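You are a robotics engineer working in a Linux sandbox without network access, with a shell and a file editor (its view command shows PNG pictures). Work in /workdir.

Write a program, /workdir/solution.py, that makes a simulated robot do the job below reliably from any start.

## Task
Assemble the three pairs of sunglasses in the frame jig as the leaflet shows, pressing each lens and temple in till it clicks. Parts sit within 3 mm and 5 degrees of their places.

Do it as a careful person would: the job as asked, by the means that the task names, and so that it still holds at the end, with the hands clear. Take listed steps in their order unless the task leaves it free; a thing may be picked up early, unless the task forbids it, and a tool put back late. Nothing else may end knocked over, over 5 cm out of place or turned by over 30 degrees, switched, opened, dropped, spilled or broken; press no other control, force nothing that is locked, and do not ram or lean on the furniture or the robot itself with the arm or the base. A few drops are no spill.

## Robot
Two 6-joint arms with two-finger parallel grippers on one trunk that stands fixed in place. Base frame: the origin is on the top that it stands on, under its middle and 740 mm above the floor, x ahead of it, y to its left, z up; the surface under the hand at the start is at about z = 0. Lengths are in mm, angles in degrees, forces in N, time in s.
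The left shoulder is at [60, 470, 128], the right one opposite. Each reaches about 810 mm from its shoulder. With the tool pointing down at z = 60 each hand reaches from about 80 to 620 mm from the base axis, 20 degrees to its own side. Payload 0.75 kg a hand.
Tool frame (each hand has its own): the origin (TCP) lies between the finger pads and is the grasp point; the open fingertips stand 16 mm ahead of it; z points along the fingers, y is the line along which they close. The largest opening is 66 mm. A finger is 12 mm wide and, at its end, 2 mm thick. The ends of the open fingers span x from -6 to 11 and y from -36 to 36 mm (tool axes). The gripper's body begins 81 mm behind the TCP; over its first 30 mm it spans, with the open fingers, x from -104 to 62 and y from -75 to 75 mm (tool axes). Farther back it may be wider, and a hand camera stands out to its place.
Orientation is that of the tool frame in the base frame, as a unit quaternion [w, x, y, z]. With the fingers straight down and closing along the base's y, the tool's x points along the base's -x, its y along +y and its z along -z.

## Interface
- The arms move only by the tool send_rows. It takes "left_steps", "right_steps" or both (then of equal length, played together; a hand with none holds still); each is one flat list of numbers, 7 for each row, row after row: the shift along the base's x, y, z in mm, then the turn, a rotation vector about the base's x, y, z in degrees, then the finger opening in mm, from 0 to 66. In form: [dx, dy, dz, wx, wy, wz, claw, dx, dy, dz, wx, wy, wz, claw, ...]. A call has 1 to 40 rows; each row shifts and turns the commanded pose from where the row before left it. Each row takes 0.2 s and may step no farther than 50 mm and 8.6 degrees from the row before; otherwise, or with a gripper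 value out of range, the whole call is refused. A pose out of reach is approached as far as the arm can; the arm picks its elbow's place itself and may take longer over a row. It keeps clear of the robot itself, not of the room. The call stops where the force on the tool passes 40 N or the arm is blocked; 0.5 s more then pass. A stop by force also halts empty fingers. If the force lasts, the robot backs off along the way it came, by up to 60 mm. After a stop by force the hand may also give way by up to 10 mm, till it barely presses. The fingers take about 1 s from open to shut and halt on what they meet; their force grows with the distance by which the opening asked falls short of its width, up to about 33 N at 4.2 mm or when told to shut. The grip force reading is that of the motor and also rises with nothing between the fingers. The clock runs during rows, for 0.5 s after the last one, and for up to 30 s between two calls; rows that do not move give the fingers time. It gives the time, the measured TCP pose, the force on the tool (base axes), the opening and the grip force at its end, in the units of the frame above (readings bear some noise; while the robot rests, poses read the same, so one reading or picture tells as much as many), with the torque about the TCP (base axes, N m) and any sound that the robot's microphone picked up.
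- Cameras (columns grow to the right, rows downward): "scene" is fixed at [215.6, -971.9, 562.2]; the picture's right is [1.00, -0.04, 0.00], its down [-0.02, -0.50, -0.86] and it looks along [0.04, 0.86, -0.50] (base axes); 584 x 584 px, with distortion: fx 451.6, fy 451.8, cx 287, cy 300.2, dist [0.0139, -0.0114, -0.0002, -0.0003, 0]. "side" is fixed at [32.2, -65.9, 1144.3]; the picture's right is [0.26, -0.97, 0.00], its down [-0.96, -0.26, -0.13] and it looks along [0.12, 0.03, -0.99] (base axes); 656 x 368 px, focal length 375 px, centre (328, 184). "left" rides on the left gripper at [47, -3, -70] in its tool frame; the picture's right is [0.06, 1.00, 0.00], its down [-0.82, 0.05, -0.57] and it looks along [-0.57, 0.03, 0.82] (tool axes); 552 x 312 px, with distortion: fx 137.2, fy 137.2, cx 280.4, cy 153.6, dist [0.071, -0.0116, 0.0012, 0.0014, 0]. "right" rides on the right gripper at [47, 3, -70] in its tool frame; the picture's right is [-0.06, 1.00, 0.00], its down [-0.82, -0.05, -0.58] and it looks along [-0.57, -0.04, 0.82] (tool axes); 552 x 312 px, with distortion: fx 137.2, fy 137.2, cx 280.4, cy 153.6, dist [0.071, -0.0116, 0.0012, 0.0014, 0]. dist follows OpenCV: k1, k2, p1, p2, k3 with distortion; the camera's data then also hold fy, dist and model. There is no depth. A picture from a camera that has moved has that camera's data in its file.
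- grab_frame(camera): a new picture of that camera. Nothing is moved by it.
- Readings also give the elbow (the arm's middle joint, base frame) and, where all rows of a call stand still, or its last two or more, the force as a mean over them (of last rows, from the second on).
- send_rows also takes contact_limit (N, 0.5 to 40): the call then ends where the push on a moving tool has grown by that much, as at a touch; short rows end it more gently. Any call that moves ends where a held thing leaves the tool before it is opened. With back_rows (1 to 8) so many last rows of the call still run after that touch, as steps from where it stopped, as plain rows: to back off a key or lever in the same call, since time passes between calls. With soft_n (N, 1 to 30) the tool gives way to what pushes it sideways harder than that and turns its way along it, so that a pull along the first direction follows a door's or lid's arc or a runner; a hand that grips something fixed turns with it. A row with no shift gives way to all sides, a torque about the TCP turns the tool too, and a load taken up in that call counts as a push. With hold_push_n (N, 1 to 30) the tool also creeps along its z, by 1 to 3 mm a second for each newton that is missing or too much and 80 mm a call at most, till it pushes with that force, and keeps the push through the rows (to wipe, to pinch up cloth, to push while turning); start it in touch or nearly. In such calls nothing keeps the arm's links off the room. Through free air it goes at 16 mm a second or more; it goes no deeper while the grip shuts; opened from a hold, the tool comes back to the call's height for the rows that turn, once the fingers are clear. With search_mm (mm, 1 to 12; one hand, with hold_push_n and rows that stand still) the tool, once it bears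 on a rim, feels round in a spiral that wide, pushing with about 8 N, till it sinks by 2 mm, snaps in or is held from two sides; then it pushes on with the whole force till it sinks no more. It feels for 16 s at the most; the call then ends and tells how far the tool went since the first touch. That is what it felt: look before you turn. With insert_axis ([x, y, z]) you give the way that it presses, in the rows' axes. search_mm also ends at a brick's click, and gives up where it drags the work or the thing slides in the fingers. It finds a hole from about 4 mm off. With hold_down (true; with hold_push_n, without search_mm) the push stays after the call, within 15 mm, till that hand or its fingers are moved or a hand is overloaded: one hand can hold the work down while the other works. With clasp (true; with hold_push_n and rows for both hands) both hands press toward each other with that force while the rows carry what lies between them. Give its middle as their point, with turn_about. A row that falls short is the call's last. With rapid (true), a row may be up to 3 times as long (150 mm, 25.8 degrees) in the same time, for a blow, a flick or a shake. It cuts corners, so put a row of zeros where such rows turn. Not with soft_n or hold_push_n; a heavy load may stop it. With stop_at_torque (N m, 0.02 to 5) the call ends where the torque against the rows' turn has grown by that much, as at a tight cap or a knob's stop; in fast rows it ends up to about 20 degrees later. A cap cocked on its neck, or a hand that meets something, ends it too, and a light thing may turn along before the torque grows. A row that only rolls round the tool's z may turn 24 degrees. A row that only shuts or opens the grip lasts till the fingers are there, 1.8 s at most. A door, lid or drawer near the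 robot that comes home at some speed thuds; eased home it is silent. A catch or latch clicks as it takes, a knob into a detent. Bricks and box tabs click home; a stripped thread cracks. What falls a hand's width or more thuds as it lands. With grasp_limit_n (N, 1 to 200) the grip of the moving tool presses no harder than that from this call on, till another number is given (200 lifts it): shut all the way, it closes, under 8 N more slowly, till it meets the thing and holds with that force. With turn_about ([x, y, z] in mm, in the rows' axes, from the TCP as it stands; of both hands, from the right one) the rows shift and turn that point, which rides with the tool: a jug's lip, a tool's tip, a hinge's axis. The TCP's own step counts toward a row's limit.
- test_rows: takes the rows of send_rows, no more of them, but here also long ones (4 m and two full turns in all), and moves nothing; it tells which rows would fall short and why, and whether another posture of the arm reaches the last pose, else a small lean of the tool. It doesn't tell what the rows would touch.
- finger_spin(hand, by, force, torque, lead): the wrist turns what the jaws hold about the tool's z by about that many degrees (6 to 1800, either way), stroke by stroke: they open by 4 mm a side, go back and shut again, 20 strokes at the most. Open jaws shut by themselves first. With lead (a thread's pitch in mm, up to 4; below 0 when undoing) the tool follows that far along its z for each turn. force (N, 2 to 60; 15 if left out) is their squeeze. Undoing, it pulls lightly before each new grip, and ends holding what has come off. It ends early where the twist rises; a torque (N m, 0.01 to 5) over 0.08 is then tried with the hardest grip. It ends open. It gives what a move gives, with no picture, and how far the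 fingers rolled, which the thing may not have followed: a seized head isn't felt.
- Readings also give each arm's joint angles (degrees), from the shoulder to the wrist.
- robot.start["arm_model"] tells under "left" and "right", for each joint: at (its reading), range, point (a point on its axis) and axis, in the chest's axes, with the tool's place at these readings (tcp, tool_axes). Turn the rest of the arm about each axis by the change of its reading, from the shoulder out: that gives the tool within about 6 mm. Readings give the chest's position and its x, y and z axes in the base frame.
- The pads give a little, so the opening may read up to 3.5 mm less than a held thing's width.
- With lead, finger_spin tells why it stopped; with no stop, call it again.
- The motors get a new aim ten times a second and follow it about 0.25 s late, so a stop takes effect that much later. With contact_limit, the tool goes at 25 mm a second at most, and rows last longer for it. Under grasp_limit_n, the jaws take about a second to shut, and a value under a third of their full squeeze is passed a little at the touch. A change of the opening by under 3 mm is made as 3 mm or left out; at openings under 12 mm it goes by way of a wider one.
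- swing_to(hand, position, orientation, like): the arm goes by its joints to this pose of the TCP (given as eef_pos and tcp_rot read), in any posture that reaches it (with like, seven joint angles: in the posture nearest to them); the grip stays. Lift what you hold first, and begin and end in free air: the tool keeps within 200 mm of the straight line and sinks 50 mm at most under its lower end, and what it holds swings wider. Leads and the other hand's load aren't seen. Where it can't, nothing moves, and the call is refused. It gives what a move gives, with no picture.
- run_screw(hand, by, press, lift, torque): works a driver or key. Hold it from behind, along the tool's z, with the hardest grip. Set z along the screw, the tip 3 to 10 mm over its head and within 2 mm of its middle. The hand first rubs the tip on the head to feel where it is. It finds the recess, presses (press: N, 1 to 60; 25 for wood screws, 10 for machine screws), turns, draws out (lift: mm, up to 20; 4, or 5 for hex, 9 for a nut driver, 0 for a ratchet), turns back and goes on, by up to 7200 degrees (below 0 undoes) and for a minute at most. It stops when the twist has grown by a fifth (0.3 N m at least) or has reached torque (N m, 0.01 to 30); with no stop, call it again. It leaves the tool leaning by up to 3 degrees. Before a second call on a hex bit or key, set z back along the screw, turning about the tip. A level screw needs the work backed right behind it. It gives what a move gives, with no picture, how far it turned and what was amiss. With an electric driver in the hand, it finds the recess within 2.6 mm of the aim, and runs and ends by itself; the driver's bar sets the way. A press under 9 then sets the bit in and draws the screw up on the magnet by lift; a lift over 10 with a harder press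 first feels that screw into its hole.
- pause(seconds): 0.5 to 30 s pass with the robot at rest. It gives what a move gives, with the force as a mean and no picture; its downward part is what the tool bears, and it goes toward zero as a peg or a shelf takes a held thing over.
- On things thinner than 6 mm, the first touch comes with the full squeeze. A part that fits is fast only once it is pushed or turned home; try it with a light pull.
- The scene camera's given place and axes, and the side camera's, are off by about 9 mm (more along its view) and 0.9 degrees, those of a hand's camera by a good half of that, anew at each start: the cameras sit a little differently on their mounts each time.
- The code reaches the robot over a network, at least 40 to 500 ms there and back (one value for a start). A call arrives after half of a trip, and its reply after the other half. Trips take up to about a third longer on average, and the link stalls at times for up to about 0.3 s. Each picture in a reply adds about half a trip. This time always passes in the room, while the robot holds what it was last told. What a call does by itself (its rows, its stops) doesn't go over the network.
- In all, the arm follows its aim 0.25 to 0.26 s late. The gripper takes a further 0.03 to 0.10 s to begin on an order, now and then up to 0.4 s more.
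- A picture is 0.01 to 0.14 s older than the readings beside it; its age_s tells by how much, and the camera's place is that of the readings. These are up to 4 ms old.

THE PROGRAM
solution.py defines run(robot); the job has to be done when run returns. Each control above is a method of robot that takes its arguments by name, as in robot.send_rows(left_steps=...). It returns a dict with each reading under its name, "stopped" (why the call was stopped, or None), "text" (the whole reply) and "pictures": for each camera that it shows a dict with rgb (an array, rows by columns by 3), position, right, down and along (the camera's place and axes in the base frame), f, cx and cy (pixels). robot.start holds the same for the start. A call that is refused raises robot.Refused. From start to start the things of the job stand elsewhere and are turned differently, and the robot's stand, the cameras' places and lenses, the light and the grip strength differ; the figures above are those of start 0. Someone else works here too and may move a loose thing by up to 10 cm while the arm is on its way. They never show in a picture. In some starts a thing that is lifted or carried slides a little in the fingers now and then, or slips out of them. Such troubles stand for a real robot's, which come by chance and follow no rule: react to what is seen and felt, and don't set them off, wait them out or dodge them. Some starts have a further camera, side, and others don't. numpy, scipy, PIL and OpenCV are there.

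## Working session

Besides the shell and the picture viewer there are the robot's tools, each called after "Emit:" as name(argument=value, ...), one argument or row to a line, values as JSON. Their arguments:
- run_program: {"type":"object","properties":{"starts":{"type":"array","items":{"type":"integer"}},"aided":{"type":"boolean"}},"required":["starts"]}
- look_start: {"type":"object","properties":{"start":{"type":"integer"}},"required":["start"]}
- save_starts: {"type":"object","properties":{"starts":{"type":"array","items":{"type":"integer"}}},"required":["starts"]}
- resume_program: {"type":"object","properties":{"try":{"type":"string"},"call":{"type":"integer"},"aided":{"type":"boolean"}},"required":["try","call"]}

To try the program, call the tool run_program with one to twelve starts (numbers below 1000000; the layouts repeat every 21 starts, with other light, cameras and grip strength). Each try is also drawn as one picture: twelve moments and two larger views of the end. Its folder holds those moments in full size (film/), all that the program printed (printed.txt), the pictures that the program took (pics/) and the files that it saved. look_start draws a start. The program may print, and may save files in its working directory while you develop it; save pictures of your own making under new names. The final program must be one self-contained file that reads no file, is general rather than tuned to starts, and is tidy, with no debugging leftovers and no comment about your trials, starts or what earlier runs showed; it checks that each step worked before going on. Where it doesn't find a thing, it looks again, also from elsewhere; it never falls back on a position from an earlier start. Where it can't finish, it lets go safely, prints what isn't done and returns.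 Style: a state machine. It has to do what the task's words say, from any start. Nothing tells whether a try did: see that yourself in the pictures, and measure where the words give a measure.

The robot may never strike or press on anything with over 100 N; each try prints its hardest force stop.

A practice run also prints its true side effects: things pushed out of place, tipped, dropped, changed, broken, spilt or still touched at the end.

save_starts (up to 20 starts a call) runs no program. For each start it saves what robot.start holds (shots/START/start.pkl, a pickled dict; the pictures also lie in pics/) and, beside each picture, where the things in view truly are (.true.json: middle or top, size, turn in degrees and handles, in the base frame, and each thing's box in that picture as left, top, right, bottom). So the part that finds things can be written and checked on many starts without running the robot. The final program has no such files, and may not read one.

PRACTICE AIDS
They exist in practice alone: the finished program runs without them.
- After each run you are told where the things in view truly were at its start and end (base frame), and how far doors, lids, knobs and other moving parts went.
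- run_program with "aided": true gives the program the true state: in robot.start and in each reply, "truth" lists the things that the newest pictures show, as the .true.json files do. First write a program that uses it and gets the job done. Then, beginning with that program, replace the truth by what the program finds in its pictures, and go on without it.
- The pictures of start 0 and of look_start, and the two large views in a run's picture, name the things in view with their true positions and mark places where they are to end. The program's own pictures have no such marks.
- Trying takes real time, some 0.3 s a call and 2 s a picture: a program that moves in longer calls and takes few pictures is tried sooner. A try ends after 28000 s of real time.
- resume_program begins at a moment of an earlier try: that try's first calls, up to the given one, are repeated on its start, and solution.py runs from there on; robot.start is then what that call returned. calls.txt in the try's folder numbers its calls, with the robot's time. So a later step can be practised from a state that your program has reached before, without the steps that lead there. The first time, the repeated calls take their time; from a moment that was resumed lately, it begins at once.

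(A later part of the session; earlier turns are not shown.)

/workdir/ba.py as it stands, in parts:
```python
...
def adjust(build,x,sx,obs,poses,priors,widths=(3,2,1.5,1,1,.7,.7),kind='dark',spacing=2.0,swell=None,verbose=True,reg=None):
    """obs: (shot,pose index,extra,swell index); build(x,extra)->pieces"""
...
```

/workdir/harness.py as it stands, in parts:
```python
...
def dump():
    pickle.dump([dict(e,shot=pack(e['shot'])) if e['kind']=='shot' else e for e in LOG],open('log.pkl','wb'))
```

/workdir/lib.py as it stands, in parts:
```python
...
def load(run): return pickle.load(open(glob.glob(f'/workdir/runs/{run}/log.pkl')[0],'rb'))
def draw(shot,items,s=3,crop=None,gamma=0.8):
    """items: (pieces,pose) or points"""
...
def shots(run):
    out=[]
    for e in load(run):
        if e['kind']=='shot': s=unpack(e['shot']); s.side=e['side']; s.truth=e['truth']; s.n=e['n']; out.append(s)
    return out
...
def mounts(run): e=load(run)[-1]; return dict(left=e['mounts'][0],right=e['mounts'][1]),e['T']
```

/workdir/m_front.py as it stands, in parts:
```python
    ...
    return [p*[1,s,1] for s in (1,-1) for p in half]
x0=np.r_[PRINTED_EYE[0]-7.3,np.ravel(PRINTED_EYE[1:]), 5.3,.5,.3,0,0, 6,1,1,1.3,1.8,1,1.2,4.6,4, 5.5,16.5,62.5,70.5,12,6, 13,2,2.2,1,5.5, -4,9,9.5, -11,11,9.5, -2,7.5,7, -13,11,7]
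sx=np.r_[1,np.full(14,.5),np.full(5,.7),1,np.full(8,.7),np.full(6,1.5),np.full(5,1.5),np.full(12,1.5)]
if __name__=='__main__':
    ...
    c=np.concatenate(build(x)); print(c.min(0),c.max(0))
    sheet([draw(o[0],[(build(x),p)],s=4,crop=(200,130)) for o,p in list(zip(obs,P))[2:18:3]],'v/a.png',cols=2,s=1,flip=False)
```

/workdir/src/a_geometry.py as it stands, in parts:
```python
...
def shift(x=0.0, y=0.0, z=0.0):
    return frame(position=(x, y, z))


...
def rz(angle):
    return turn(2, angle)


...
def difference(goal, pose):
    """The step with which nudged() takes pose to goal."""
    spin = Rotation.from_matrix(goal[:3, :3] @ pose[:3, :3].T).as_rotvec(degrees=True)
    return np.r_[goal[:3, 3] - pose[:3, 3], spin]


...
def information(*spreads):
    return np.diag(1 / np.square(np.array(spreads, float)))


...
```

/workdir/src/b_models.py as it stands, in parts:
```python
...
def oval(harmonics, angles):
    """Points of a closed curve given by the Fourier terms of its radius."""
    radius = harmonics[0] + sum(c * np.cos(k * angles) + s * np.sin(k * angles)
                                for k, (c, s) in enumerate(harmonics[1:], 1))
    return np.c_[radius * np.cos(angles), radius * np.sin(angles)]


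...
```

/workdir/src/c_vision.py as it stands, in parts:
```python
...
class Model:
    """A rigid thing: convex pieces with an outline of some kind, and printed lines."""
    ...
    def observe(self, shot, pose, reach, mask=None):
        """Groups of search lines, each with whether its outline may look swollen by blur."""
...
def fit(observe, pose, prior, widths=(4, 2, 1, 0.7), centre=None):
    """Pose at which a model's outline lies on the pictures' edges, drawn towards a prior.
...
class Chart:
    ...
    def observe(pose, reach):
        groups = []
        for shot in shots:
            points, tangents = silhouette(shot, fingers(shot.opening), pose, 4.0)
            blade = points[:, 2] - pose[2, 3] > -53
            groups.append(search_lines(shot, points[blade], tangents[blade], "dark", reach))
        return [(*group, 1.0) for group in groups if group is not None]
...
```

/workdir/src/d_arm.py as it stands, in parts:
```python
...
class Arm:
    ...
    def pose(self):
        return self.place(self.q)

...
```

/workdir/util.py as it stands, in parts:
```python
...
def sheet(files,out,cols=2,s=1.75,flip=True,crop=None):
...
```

```bash
cd /workdir; ls runs v | head -80; cat util.py ba.py p3.py p4.py; ls start0/pics; cat shots/0/pics/000_scene.true.json | head -c 2500
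```

```text
runs:
002_start1
004_start1
005_start20
005_start5
006_start20
006_start5
007_start7
008_start7
009_start14
009_start6
010_start14
010_start6
011_start6
012_start6

v:
a.png
b.png
jig.png
s0_left.png
s0_right.png
s0_scene.png
s0_side.png
scene_0.png
scene_1.png
side_0.png
side_1.png
side_2.png
side_3.png
side_4.png
import cv2, numpy as np, json, pickle, glob
def project(p, P):
    P=np.asarray(P,float)
    d=P-np.asarray(p['position'])
    x=d@np.asarray(p['right']); y=d@np.asarray(p['down']); z=d@np.asarray(p['along'])
    x=x/z;y=y/z
    if 'dist' in p:
        k1,k2,p1,p2,k3=p['dist']; r2=x*x+y*y; f=1+k1*r2+k2*r2**2+k3*r2**3
        x,y=x*f+2*p1*x*y+p2*(r2+2*x*x), y*f+p1*(r2+2*y*y)+2*p2*x*y
    return np.stack([p['f']*x+p['cx'],p.get('fy',p['f'])*y+p['cy']],-1)
def ortho(p,im,x0=0,x1=720,y0=-600,y1=520,z=10,res=1.0):
    xs=np.arange(x1,x0,-res); ys=np.arange(y1,y0,-res)
    X,Y=np.meshgrid(xs,ys,indexing='ij')
    uv=project(p,np.stack([X,Y,np.full_like(X,z)],-1)).astype(np.float32)
    return cv2.remap(im,uv[...,0],uv[...,1],cv2.INTER_CUBIC)
def sheet(files,out,cols=2,s=1.75,flip=True,crop=None):
    ims=[]
    for f in files:
        im=cv2.imread(f) if isinstance(f,str) else f
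        if crop: im=im[crop[1]:crop[3],crop[0]:crop[2]]
        if flip: im=im[::-1,::-1]
        im=cv2.resize(im,None,fx=s,fy=s,interpolation=cv2.INTER_CUBIC)
        if isinstance(f,str): cv2.putText(im,f.split('/')[-1][:-4],(5,18),0,0.6,(0,255,255),1)
        ims.append(im)
    H=max(i.shape[0] for i in ims);W=max(i.shape[1] for i in ims)
    ims=[cv2.copyMakeBorder(i,0,H-i.shape[0],0,W-i.shape[1],cv2.BORDER_CONSTANT) for i in ims]
    while len(ims)%cols: ims.append(ims[0]*0)
    cv2.imwrite(out,np.vstack([np.hstack(ims[j:j+cols]) for j in range(0,len(ims),cols)]))
def plot(series,out,W=900,H=170,cols=2):
    """series: list of (title,[arrays])"""
    ims=[]
    C=[(200,0,0),(0,0,220),(0,150,0),(0,150,200),(150,0,150),(0,0,0)]
    for title,ys in series:
        im=np.full((H,W,3),255,np.uint8)
        ys=[y if isinstance(y,tuple) else (np.arange(len(y)),y) for y in ys]
        lo=min(np.nanmin(y) for x,y in ys); hi=max(np.nanmax(y) for x,y in ys)+1e-9
        xl=min(np.min(x) for x,y in ys); xh=max(np.max(x) for x,y in ys)+1e-9
        f=lambda y:(H-8-(np.asarray(y)-lo)/(hi-lo)*(H-26))
        if lo<0<hi: cv2.line(im,(0,int(f(0))),(W,int(f(0))),(200,200,200),1)
        for k,(x,y) in enumerate(ys):
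            P=np.c_[50+(np.asarray(x)-xl)/(xh-xl)*(W-60),f(y)]; P=P[np.isfinite(P).all(1)].astype(np.int32)
            cv2.polylines(im,[P],False,C[k%6],1,cv2.LINE_AA)
            for q in P: cv2.circle(im,tuple(q),1,C[k%6],-1)
        cv2.putText(im,f'{title}  x {xl:.1f}..{xh:.1f}',(60,13),0,0.45,(0,0,0),1); cv2.putText(im,f'{hi:.2f}',(0,22),0,0.4,(0,0,0),1); cv2.putText(im,f'{lo:.2f}',(0,H-6),0,0.4,(0,0,0),1)
        cv2.rectangle(im,(0,0),(W-1,H-1),(150,150,150)); ims.append(im)
    while len(ims)%cols: ims.append(ims[0]*0+255)
    cv2.imwrite(out,np.vstack([np.hstack(ims[j:j+cols]) for j in range(0,len(ims),cols)]))
from lib import *
def adjust(build,x,sx,obs,poses,priors,widths=(3,2,1.5,1,1,.7,.7),kind='dark',spacing=2.0,swell=None,verbose=True,reg=None):
    """obs: (shot,pose index,extra,swell index); build(x,extra)->pieces"""
    x=np.array(x,float); x0=x.copy(); n=len(x); P0=[p.copy() for p in poses]; poses=[p.copy() for p in poses]
    ns=max(o[3] for o in obs)+1; N=n+6*len(poses)+ns; sw=np.zeros(ns)
    for width in widths:
        cache={}; rows=[]
        for shot,k,extra,si in obs:
            if extra not in cache:
                pcs=build(x,extra); c=np.concatenate(pcs)
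                dc=np.stack([(np.concatenate(build(x+1e-3*e,extra))-c)/1e-3 for e in np.eye(n)],-1) if n else np.zeros((len(c),3,0))
                cache[extra]=pcs,c,dc
            pcs,c,dc=cache[extra]; T=poses[k]; cw=carry(T,c)
            a,b,sh=outline_edges(shot,pcs,cw,spacing); pts=sh*cw[a]+(1-sh)*cw[b]
            g=search_lines(shot,pts,unit(cw[b]-cw[a]),kind,np.ceil(2.2*width+.4)) if len(pts) else None
            if g is None: continue
            idx=cKDTree(pts).query(g[0])[1]
            dp=sh[idx,:,None]*dc[a[idx]]+(1-sh[idx,:,None])*dc[b[idx]]
            J=np.c_[np.einsum('ni,nij->nj',g[1]@T[:3,:3],dp),g[1],np.radians(np.cross(g[0]-T[:3,3],g[1])),np.ones(len(idx))]
            rows.append((np.r_[np.arange(n),n+6*k+np.arange(6),N-ns+si],J,g[2],g[3]))
        pull=np.zeros((N,N)); goal=np.zeros(N)
        pull[:n,:n]=np.diag(1/np.square(sx*np.ones(n))); goal[:n]=x0-x
        for k in range(len(poses)):
            s=slice(n+6*k,n+6*k+6); pull[s,s]=priors[k]; goal[s]=difference(P0[k],poses[k])
        pull[N-ns:,N-ns:]=np.eye(ns)/(swell or .3)**2
        step=np.zeros(N); step[N-ns:]=sw
        for it in range(4):
            H=pull.copy(); r=pull@goal; sc=[]; er=[]
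            if reg is not None: H[:n,:n]+=reg.T@reg; r[:n]-=reg.T@reg@x
            for cols,J,off,st in rows:
                near=st*np.exp(-.5*((off-(J@step[cols])[:,None])/width)**2); tot=near.sum(1); tg=(near*off).sum(1)/(tot+1e-9); f=tot/(tot+.15)
                W=J.T*(f/width**2); H[np.ix_(cols,cols)]+=W@J; r[cols]+=W@tg; sc.append(np.minimum(f/.8,1).mean()); er.append((tg-J@step[cols])[f>.5])
            step=np.linalg.solve(H,r)
        x+=step[:n]; sw=step[N-ns:]
        poses=[nudged(p,step[n+6*k:]) for k,p in enumerate(poses)]
        if verbose: print(width,'score',np.mean(sc).round(3),'mad',np.median(abs(np.concatenate(er))).round(3),'swell',sw)
    return x,poses,np.sqrt(np.diag(np.linalg.inv(H)))[:n]
def run(robot):
  robot=Spy(robot); L,R=Arm(robot,'left'),Arm(robot,'right'); T={t['name']:t for t in robot.start['truth']}; cnt=[0]
  def at(name): return carry((L if 'front' in name else R).mount,T[name]['centre'])
  def orbit(arm,c,views,tries=1):
    s=-arm.sign
    for d,yaw,tilt,lean in views:
        P=arm.viewpoint(c,d,s*yaw,tilt,s*lean)
        low=carry(P,np.r_[box((-6,11),(-36,36),[17]),box((-104,62),(-75,75),(-81,-111))])[:,2].min()
        if low<c[2]+22: P=shift(0,0,c[2]+22-low)@P
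        q=arm.joints(P)
        if q is None or arm.joints(shift(0,0,30)@P) is None: print('  skip',d,yaw,tilt); continue
        up=[arm.joints(shift(0,0,30)@p) for p in (arm.pose,P)]
        arm.travel(*[u for u in up if u is not None])
        cnt[0]+=1; n=len(arm.trace)
        arm.approach(P,(0,0,-1 if cnt[0]%2 else 1),tries=tries if cnt[0]%2 else 1)
        if tries>1 and cnt[0]%2: print('  ilc',[t[5][:3].round(2).tolist() for t in arm.trace[n:]],arm.trace[-1][5][3:])
        arm.look()
  def high(arm,c):
    P=arm.viewpoint(c,230,-arm.sign*40,15)
    u=arm.joints(shift(0,0,max(0,170-arm.pose[2,3]))@arm.pose)
    arm.travel(*[q for q in (u,arm.joints(P)) if q is not None]); arm.look()
  ring=[(115,0,0,0),(120,0,35,0),(120,60,40,0),(125,120,45,0),(115,90,0,0),(115,170,10,0),(120,-50,40,0),(130,30,62,0),(130,100,62,0),(130,-100,15,0)]
  try:
    park(R); calibrate(L)
    fronts=[n for n in T if 'sunglass front' in n and T[n]['tilt']==0 and T[n]['centre'][2]!=18]
    for n in fronts[:2]:
        print(n,T[n],robot.n); high(L,at(n)); orbit(L,at(n),ring,4)
    park(L); calibrate(R)
    n='grey left-hand lens'; print(n,T[n],robot.n); high(R,at(n)); orbit(R,at(n),ring[:2]+ring[2:9:2],4)
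    print('seat',robot.n); orbit(R,np.array([-70,-68,16]),ring[:5])
    ts=sorted([n for n in T if 'plug-in' in n],key=lambda n:norm(np.subtract(T[n]['centre'][:2],(380,-470))))
    for n in ts[:2]:
        print(n,T[n],robot.n); high(R,at(n)); orbit(R,at(n),ring)
  finally:
    LOG.append(dict(kind='trace',trace=L.trace+R.trace,mounts=(L.mount,R.mount),T=T)); dump()
def run(robot):
  robot=Spy(robot); L,R=Arm(robot,'left'),Arm(robot,'right')
  try:
    R.travel(R.joints(shift(380,-300,200)@rz(63.3)@DOWN@ry(-21.7)))
    def go(rows,tag,**kw):
        flat=[float(v) for r in rows for v in [*r,66]]
        r=robot.send_rows(right_steps=flat,**kw); LOG[-1]['tag']=tag
    Z=[0]*6
    go([[0,0,0,0,0,-2],Z,[0,0,0,0,0,2],Z],'pre')
    for i in range(12): go([[0,0,0,0,0,.1]],'Asoft',soft_n=30)
    for i in range(6): go([[0,0,18,0,0,0]]*2+[[0,0,-6,0,0,0]]*6,'Bsoft',soft_n=30)
    for i in range(6): go([[0,0,18,0,0,0]]*2+[[0,0,-6,0,0,0]]*6,'Bcon',contact_limit=40)
    for i in range(14): go([[0,0,-.5,0,0,0]],'Zstep')
    for i in range(24): go([[.5,0,0,0,0,0]],'Xstep')
    for i in range(5): go([Z],'zero')
  finally: dump()
000_left.json
000_left.png
000_right.json
000_right.png
000_scene.json
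000_scene.png
000_side.json
000_side.png
{"time_s": 0.0, "things": [{"name": "black sunglass front", "centre": [256.0, 337.0, 16.0], "size": [141.0, 47.0, 12.0], "yaw": 17.0, "tilt": 27, "foot_top_z": [0.0, 32.0], "box": [251, 234, 294, 243]}, {"name": "brown sunglass front", "centre": [348.0, -28.0, 22.0], "size": [141.0, 47.0, 12.0], "yaw": 28.0, "tilt": 3, "foot_top_z": [12.0, 32.0], "box": [288, 284, 339, 304]}, {"name": "red sunglass front", "centre": [319.0, 95.0, 24.0], "size": [141.0, 47.0, 12.0], "yaw": -21.0, "tilt": 13, "foot_top_z": [7.0, 42.0], "box": [276, 265, 328, 275]}, {"name": "green left-hand lens", "centre": [430.0, -143.0, 25.0], "size": [46.0, 36.0, 3.0], "yaw": -90.0, "tilt": 0, "foot_top_z": [23.0, 27.0], "box": [351, 311, 368, 323]}, {"name": "green right-hand lens", "centre": [430.0, -217.0, 25.0], "size": [46.0, 36.0, 3.0], "yaw": -90.0, "tilt": 0, "foot_top_z": [23.0, 27.0], "box": [357, 330, 376, 343]}, {"name": "orange left-hand lens", "centre": [278.0, -143.0, 25.0], "size": [46.0, 36.0, 3.0], "yaw": -90.0, "tilt": 0, "foot_top_z": [23.0, 27.0], "box": [283, 313, 299, 325]}, {"name": "orange right-hand lens", "centre": [278.0, -217.0, 25.0], "size": [46.0, 36.0, 3.0], "yaw": -90.0, "tilt": 0, "foot_top_z": [23.0, 27.0], "box": [285, 331, 302, 345]}, {"name": "grey left-hand lens", "centre": [354.0, -143.0, 25.0], "size": [46.0, 36.0, 3.0], "yaw": -90.0, "tilt": 0, "foot_top_z": [23.0, 27.0], "box": [317, 312, 333, 324]}, {"name": "grey right-hand lens", "centre": [354.0, -217.0, 25.0], "size": [46.0, 36.0, 3.0], "yaw": -90.0, "tilt": 0, "foot_top_z": [23.0, 27.0], "box": [321, 330, 339, 344]}, {"name": "black left-hand plug-in temple", "centre": [110.0, -263.0, 4.0], "size": [16.0, 41.0, 147.0], "yaw": -69.0, "tilt": 93, "foot_top_z": [-13.0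, 20.0], "box": [180, 342, 236, 383]}, {"name": "black right-hand plug-in temple", "centre": [515.0, -427.0, 3.0], "size": [16.0, 41.0, 147.0], "yaw": -87.0, "tilt": 88, "foot_top_z": [-12.0, 17.0], "box": [404, 401, 471, 435]}, {"name": "brown left-hand plug-in temple", "centre": [589.0, -312.0, 4.0], "size": [16.0, 41.0, 147.0], "yaw": -61.0, "tilt": 93, "foot_top_z": [-13.0, 20.0], "box": [441, 350, 464, 397]}, {"name": "brown right-hand plug-in temple", "centre": [192.0, -120.0, 3.0], "size": [16.0, 41.0, 147.0], "yaw": -80.0, "tilt": 88, "foot_top_z": [-12.0, 17.0], "box": [222, 312, 280, 334]}, {"name": "red left-hand plug-in temple", "centre": [267.0, -455.0, 4.0], "size": [16.0, 41.0, 147.0], "yaw": -86.0, "tilt": 93, "f
```

View /workdir/start0/pics/000_scene.png

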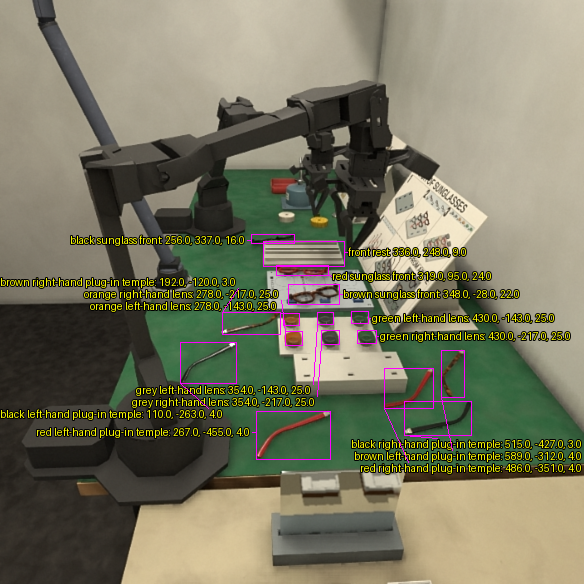

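```bash
cd /workdir; cat t9.py; python t9.py 010_start6 140,420,0,160,2.8,2 9 10 12 14 27 28 34 35; cp v/a.png v/c1.png; python - <<'E'
import cv2
print(cv2.imread('/workdir/v/c1.png').shape)
E
```

```text
from lib import *
import sys
S=shots(sys.argv[1]); x0,x1,y0,y1,sc,cols=map(int,sys.argv[2].split(','))
sheet([cv2.putText(draw(S[int(i)],[],s=sc,crop=None)[y0*sc:y1*sc,x0*sc:x1*sc].copy(),str(i),(5,25),0,1,(0,255,255),2) for i in sys.argv[3:]],'v/a.png',cols=cols,s=1,flip=False)
(1548, 1572, 3)Traceback (most recent call last):
  File "/workdir/t9.py", line 3, in <module>
    S=shots(sys.argv[1]); x0,x1,y0,y1,sc,cols=map(int,sys.argv[2].split(','))
                          ^^^^^^^^^^^^^^^^^^^
ValueError: invalid literal for int() with base 10: '2.8'
```

View /workdir/v/c1.png

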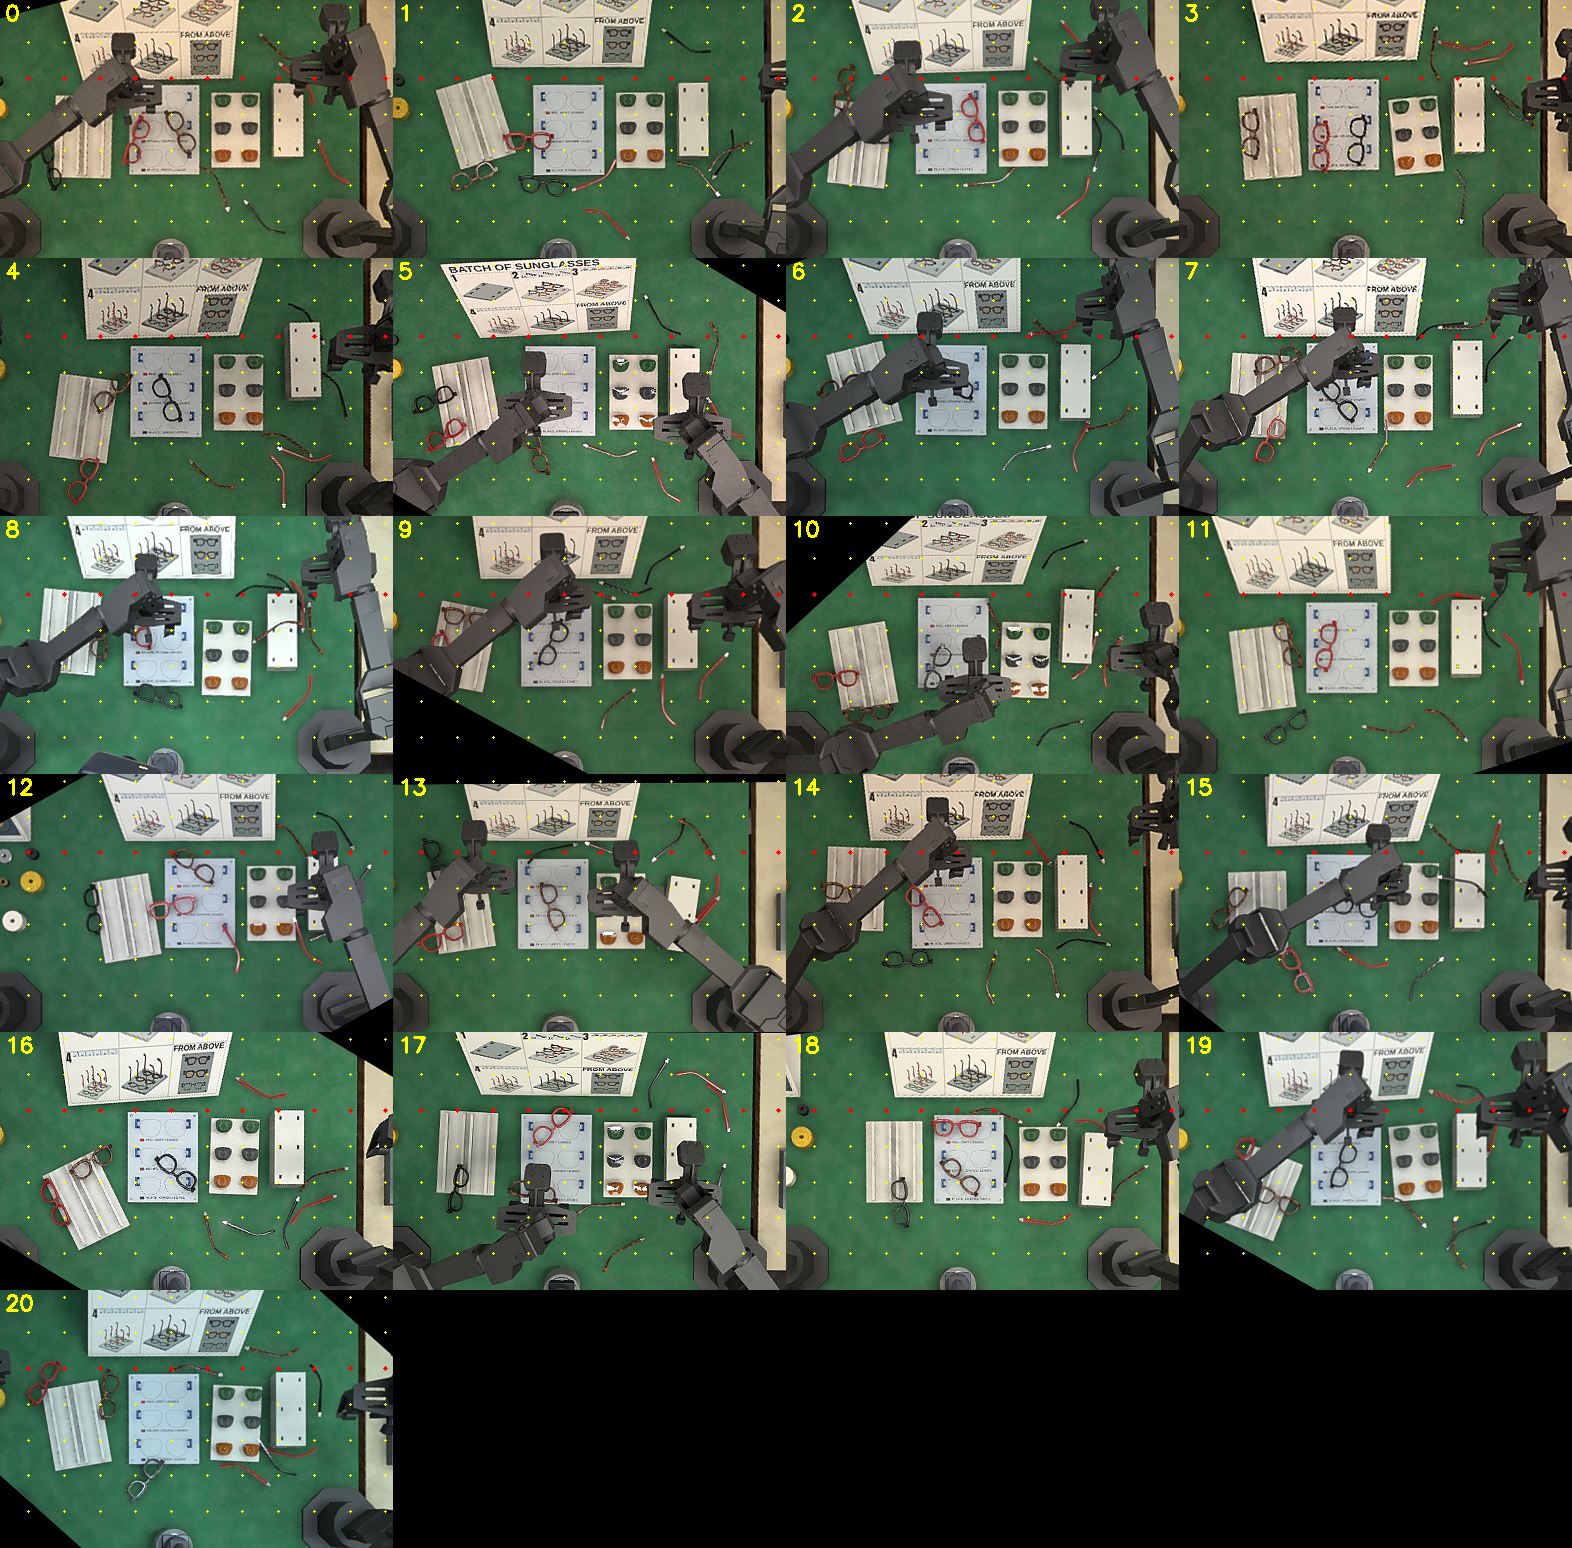

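```bash
cd /workdir; cp v/c1.png v/layouts.png; python t9.py 010_start6 150,410,0,150,3,2 9 10 12 14 27 28 34 35
```

```text
(no output)
```

View /workdir/v/a.png

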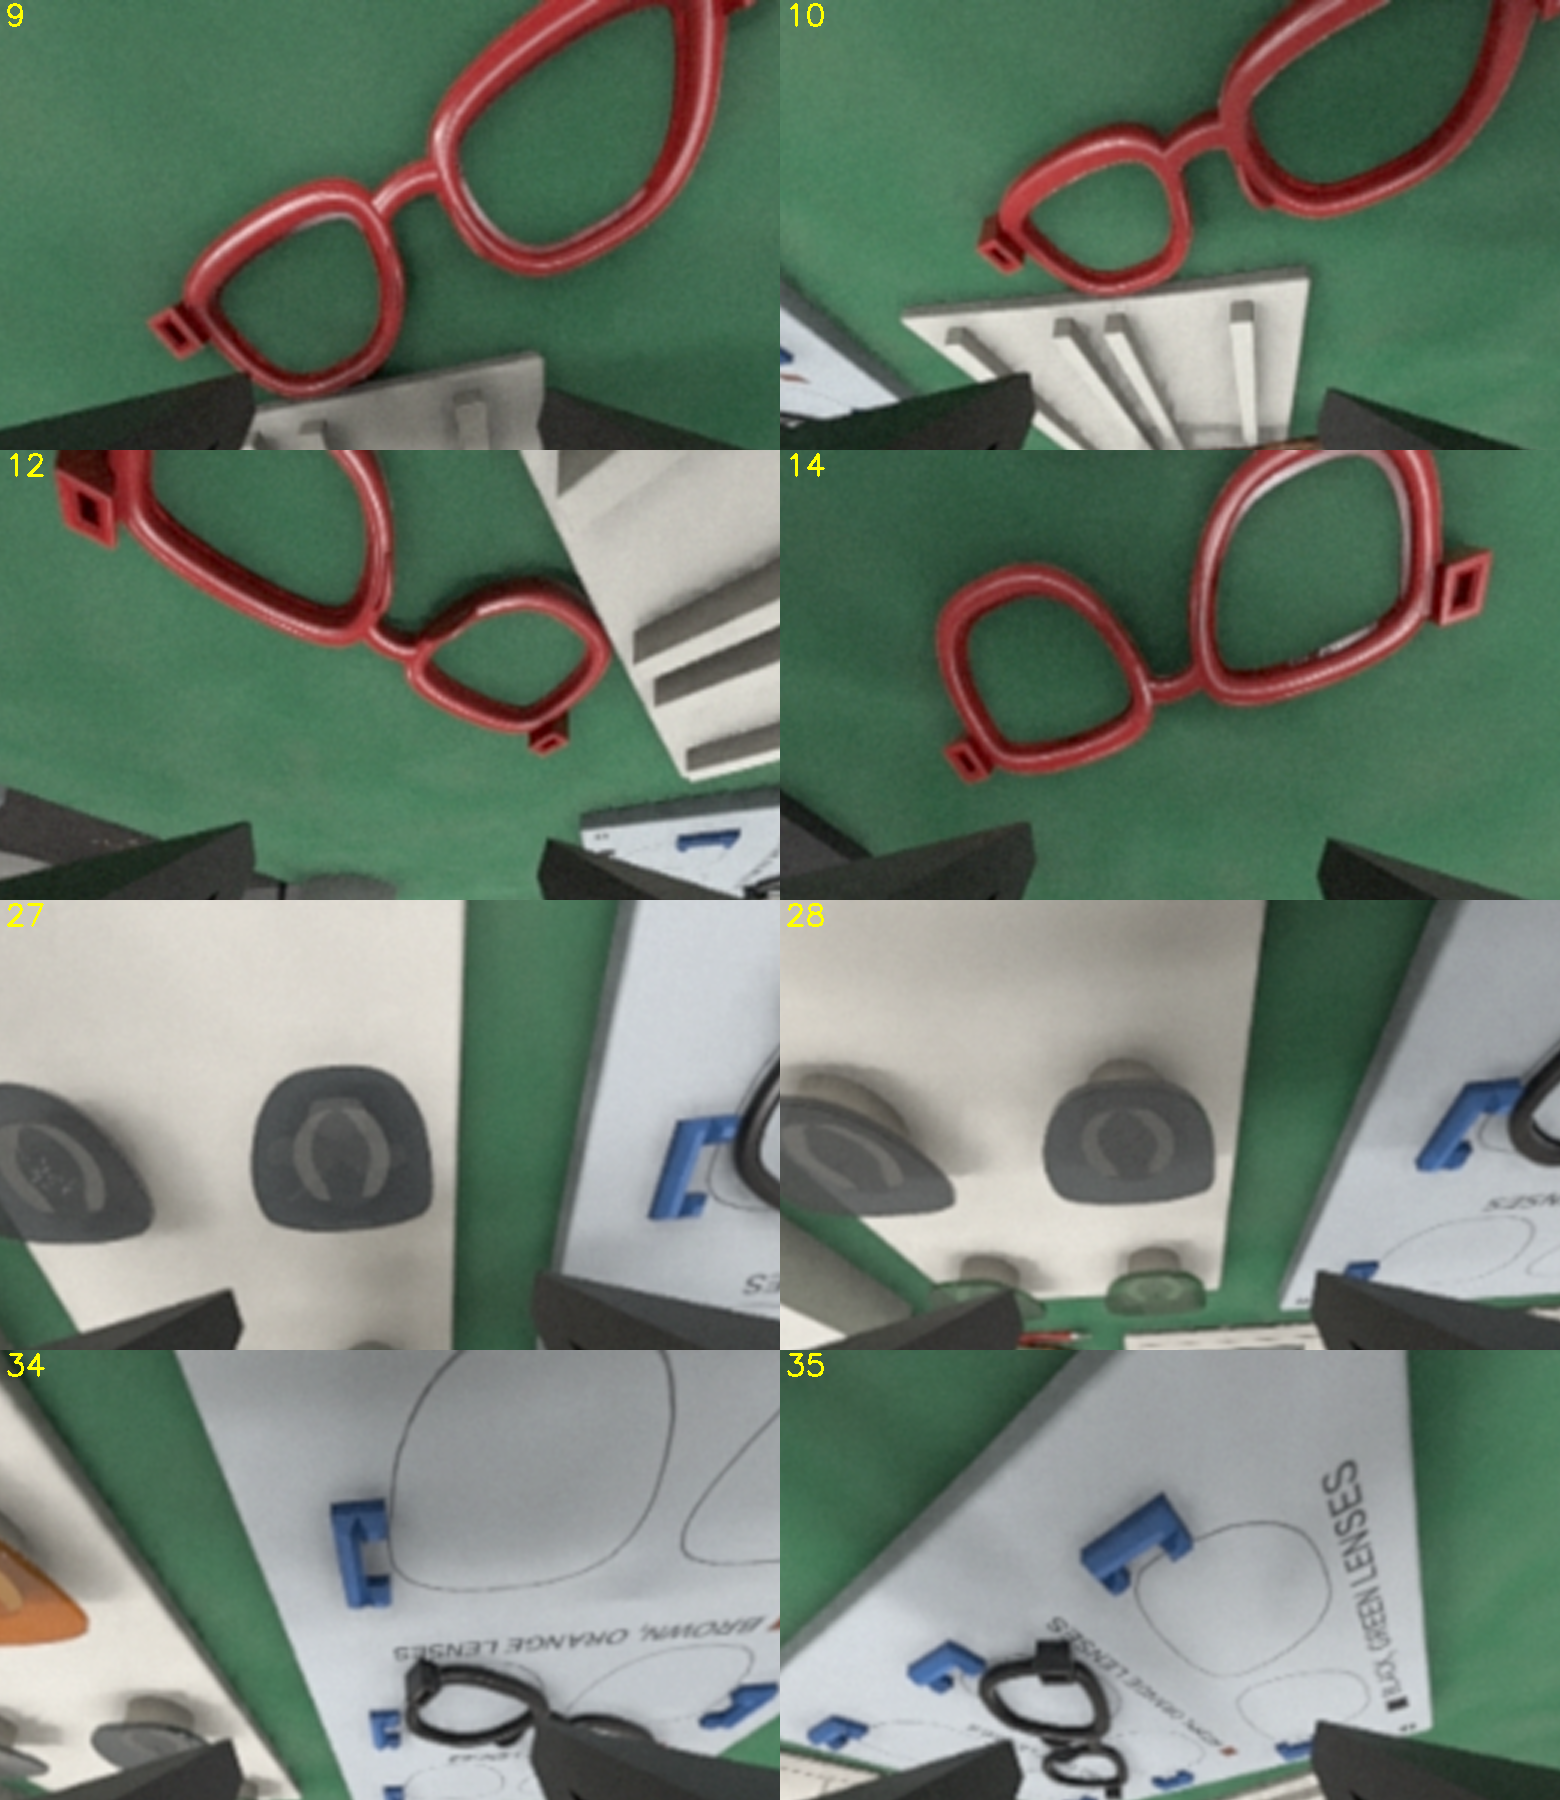

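```bash
cd /workdir
cat > m_lens.py <<'E'
from ba import *
A=np.linspace(0,2*np.pi,40,endpoint=False)
def build(x,hand=1):
    ring=oval([x[0],*x[1:15].reshape(7,2)],A)
    z=x[16]*(ring[:,1]/23)**2+x[17]*(ring[:,0]/18)**2
    return [np.r_[np.c_[ring,z],np.c_[ring,z+x[15]]]*[1,hand,1]]
fx=pickle.load(open('front.pkl','rb'))[0]
x0=np.r_[fx[:15],2.5,0,0]; sx=np.r_[1,.05,.05,np.full(12,.4),1,.7,.7]
if __name__=='__main__':
    print(fx)
    S=shots('010_start6'); M,T=mounts('010_start6'); obs=[];poses=[]
    for name,hand in (('grey left-hand lens',1),('grey right-hand lens',-1),('orange left-hand lens',1)):
        t=T[name]; F=M['right']@shift(*t['centre'][:2],23.5)@rz(t['yaw']+90); sh=[S[i] for i in range(25,30)]
        m=Model(build(x0,hand))
        best=max((fit(lambda P,r:[g for s in sh for g in m.observe(s,P,r)],F@shift(dx,dy,0),information(6,6,1,.5,.5,3),(5,3,2,1)) for dx in (-6,0,6) for dy in (-6,0,6)),key=lambda f:f.score)
        print(name,best.score,best.count,difference(best.pose,F),best.pose[:3,3])
        if 'grey' in name:
            for s in sh: obs.append((s,len(poses),hand,0)); poses.append(best.pose)
    x,P,sd=adjust(build,x0,sx,obs,poses,[information(.5,.5,.4,.3,.3,.5)]*len(poses),widths=(2,1.5,1,1,.7,.7,.5,.5),swell=.1,verbose=False)
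    print(x,'\n',sd); print(np.array([difference(a,b) for a,b in zip(P,poses)]))
    c=np.concatenate(build(x)); print(c.min(0),c.max(0)); c=np.concatenate(build(x0)); print(c.min(0),c.max(0))
    pickle.dump((x,P),open('lens.pkl','wb'))
    sheet([draw(o[0],[(build(x,o[2]),p)],s=4,crop=(110,80)) for o,p in list(zip(obs,P))[:9]],'v/a.png',cols=3,s=1,flip=False)
E
python m_lens.py
```

```text
[20.02 -0.4   0.69 -2.71 -0.42 -1.29 -0.03 -0.77  0.12  0.52 -0.14  0.44  0.07  0.16  0.    6.55  0.98  0.28 -0.06 -0.18  5.72  0.93  1.09  0.85  1.8   0.71  3.54  4.87  2.53  5.82 16.35 62.4  70.15
 11.67  6.45 13.58  0.9   0.83  0.28  5.34 -4.94  8.93 10.64 -9.38 12.46  8.17 -0.29  6.89  7.4  -8.8   9.82  7.56]
grey left-hand lens 0.9495395598878533 209 [ 7.65 -8.66  0.44  0.27 -0.75 -0.64] [  -1.26 -164.5    24.  ]
grey right-hand lens 0.9906092928399437 156 [ 6.25 -7.48 -0.2  -0.41 -0.45 -2.37] [  -1.11 -237.3    23.36]
orange left-hand lens 0.9996260229755409 52 [ 9.34 -5.87  0.34  0.03  0.08  0.54] [ -75.56 -163.31   23.9 ]
[20.54 -0.39  0.69 -2.76 -0.45 -1.32 -0.08 -0.67  0.01  0.54 -0.27  0.48 -0.04  0.27 -0.02  2.36  0.14  0.21] 
 [0.09 0.05 0.05 0.05 0.05 0.04 0.06 0.03 0.06 0.04 0.05 0.04 0.05 0.04 0.04 0.19 0.28 0.24]
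[[ 0.    0.    0.    0.    0.    0.  ]
 [ 0.71  0.33 -0.01 -0.04  0.07  0.01]
 [-0.   -0.05  0.34 -0.01  0.    0.06]
 [-0.54  0.18 -0.29 -0.12 -0.07  0.06]
 [ 0.51  0.14 -0.02  0.29  0.04 -0.05]
 [ 0.    0.    0.    0.    0.    0.  ]
 [ 0.71  0.38  0.12  0.01  0.    0.04]
 [ 0.1  -0.03  0.02  0.3   0.05 -0.03]
 [-0.21  0.31 -0.06 -0.01 -0.11  0.05]
 [ 0.    0.    0.    0.    0.    0.  ]]
[-18.51 -22.46   0.12] [16.7  23.17  2.6 ]
[-17.99 -21.89   0.  ] [15.97 22.64  2.5 ]Traceback (most recent call last):
  File "/workdir/m_lens.py", line 23, in <module>
    sheet([draw(o[0],[(build(x,o[2]),p)],s=4,crop=(110,80)) for o,p in list(zip(obs,P))[:9]],'v/a.png',cols=3,s=1,flip=False)
           ~~~~^^^^^^^^^^^^^^^^^^^^^^^^^^^^^^^^^^^^^^^^^^^^
  File "/workdir/lib.py", line 19, in draw
    if c is None: c=(allp[0].min(0)+allp[0].max(0))/2
                     ~~~~~~~~~~~^^^
    return umr_minimum(a, axis, None, out, keepdims, initial, where)
ValueError: zero-size array to reduction operation minimum which has no identity
```

View /workdir/v/a.png

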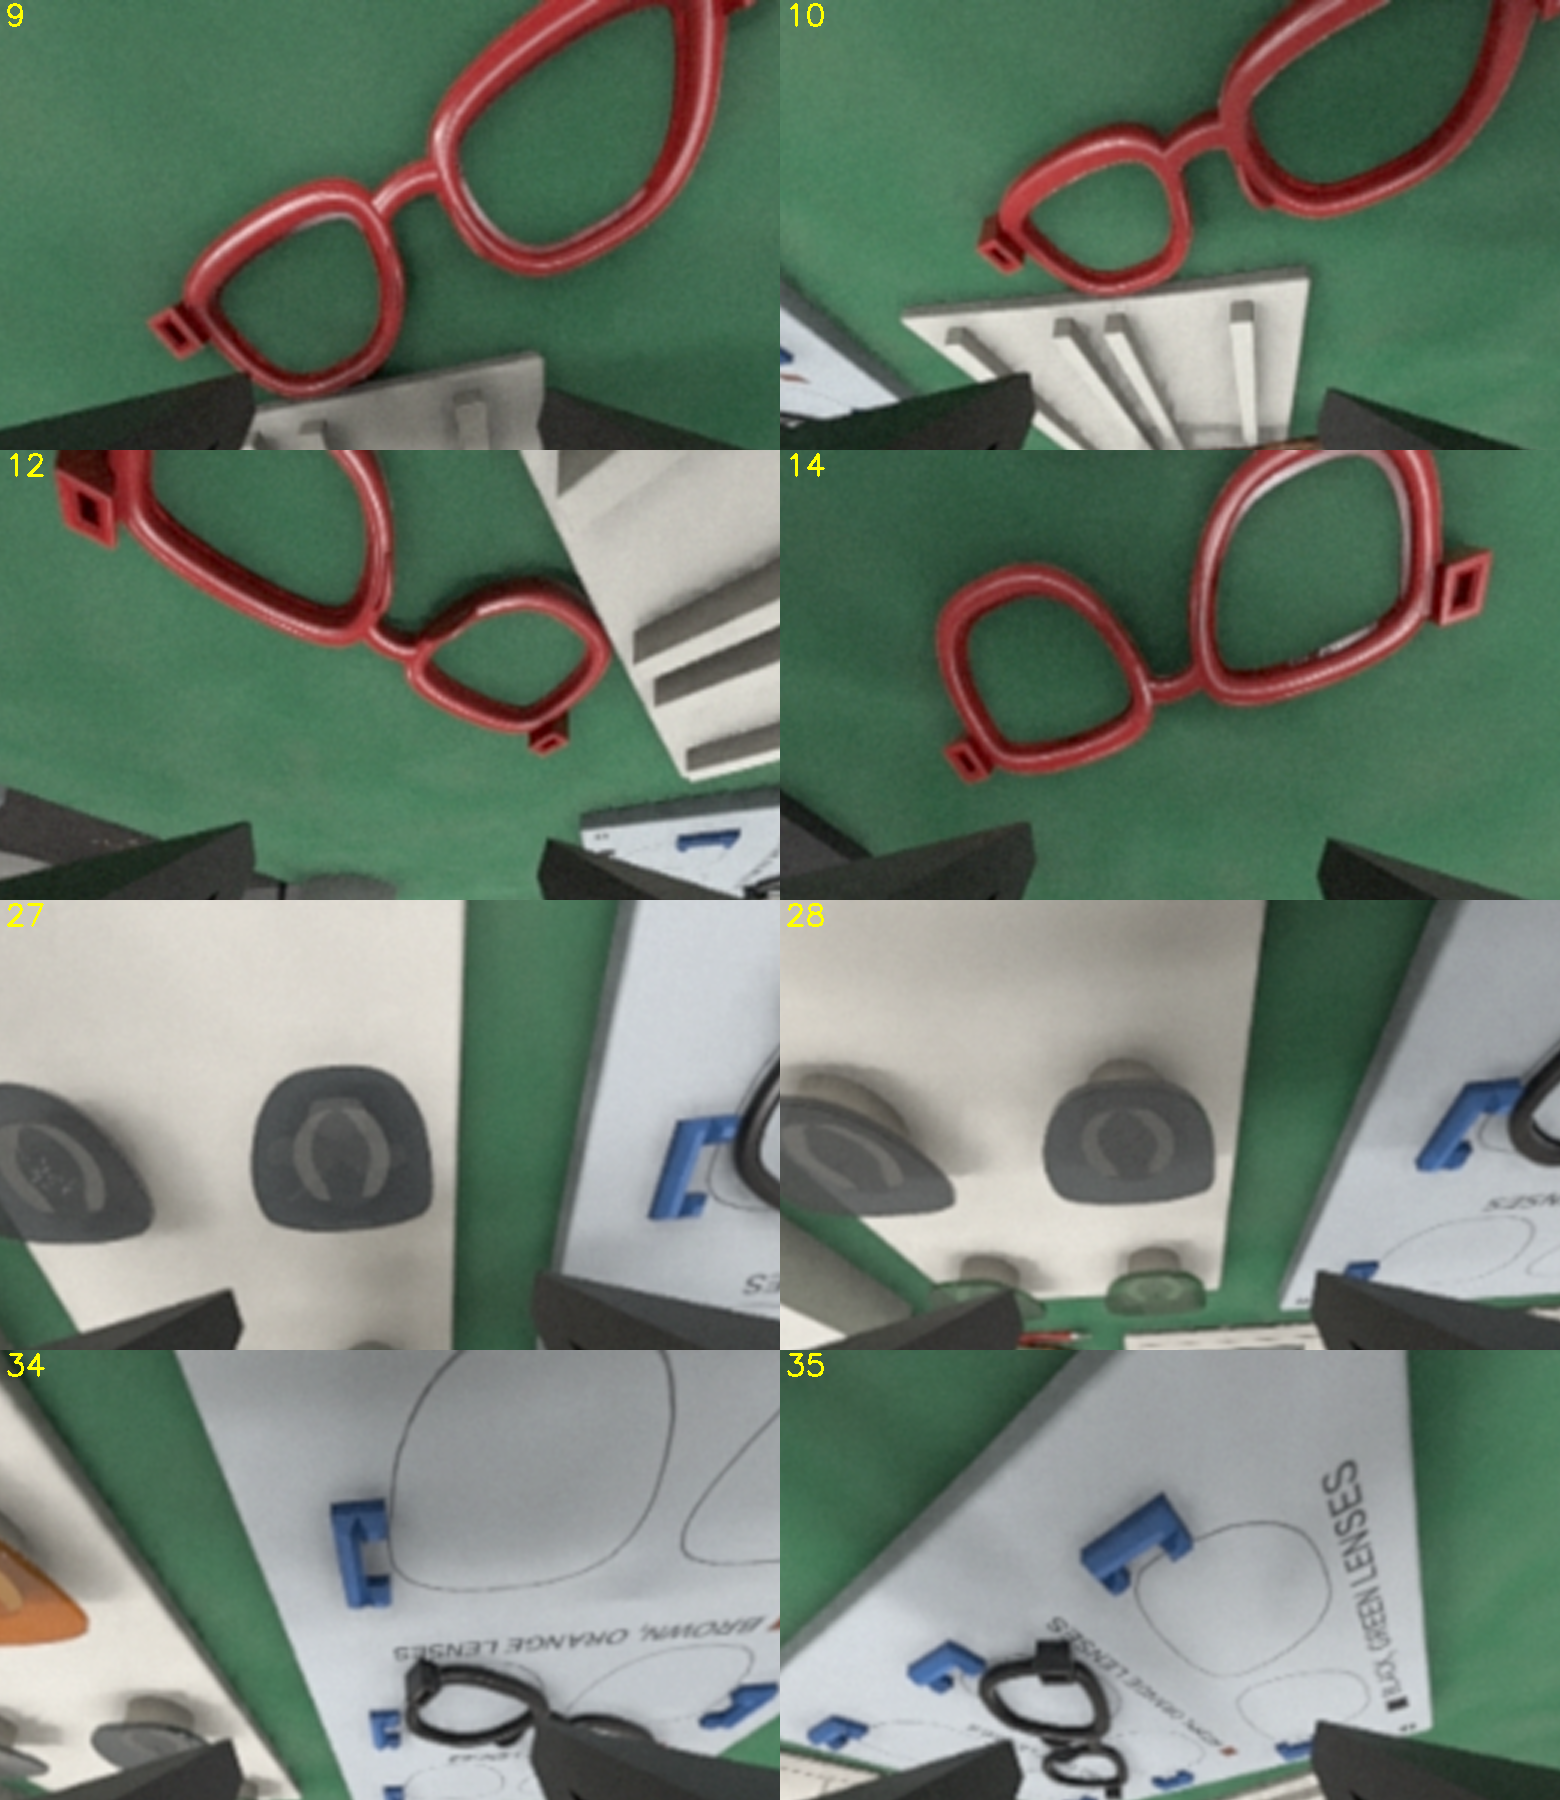

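```bash
cd /workdir; python - <<'E'
import re
s=open('m_front.py').read()
s=s.replace("sx=np.r_[1,np.full(14,.5),np.full(5,.7),1,np.full(8,.7),np.full(6,1.5),np.full(5,1.5),np.full(12,1.5)]","sx=np.r_[1,np.full(14,.5),np.full(5,.7),1,np.full(8,.4),np.full(6,1.5),[1.5,1.5,.1,.3,.3],np.full(12,1.5)]")
s=s.replace("13,2,2.2,1,5.5,","12,2,2.2,.5,5.2,").replace("s=4,crop=(200,130)) for o,p in list(zip(obs,P))[2:18:3]],'v/a.png',cols=2","s=3,crop=(200,130)) for o,p in list(zip(obs,P))[2:14:3]],'v/a.png',cols=2")
open('m_front.py','w').write(s)
E
rm v/a.png; python m_front.py | head -16
```

```text
0.8571484110573483 [ 3.46  4.44 -1.16  0.11 -0.12  1.12]
0.8149044434875315 [-0.05  1.47 -0.42 -0.17  0.13  0.59]
2 score 0.969 mad 0.374 swell [ 0.44 -0.26]
1.5 score 0.965 mad 0.309 swell [ 0.51 -0.1 ]
1 score 0.945 mad 0.278 swell [ 0.54 -0.01]
1 score 0.944 mad 0.296 swell [0.54 0.  ]
0.7 score 0.91 mad 0.261 swell [ 0.4  -0.08]
0.7 score 0.91 mad 0.245 swell [ 0.41 -0.08]
0.5 score 0.862 mad 0.233 swell [ 0.3  -0.15]
0.5 score 0.863 mad 0.197 swell [ 0.28 -0.15]
[20.08 -0.6   0.71 -2.73 -0.43 -1.29 -0.03 -0.74  0.12  0.55 -0.14  0.44  0.08  0.14 -0.    6.46  0.98  0.28 -0.05 -0.19  5.66  0.92  1.04  0.85  1.78  0.69  3.12  4.82  2.43  5.64 16.14 62.46 70.18
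 11.58  6.57 11.23  1.26  2.99 -0.87  6.94 -4.88  8.91 10.48 -9.09 12.22  8.32 -0.49  6.93  7.29 -8.98  9.83  7.47] 
 [0.02 0.03 0.03 0.01 0.01 0.01 0.01 0.01 0.01 0.01 0.01 0.01 0.01 0.01 0.01 0.03 0.02 0.02 0.02 0.02 0.08 0.12 0.04 0.12 0.07 0.06 0.12 0.07 0.09 0.05 0.05 0.08 0.06 0.07 0.21 0.05 0.11 0.03 0.1
 0.09 0.27 0.14 0.15 0.61 0.38 0.32 0.2  0.08 0.22 0.34 0.18 0.23]
[[-0.5   0.41  0.18 -0.13 -0.06  0.17]
 [-0.86 -0.13  0.76 -0.04 -0.03  0.08]
```

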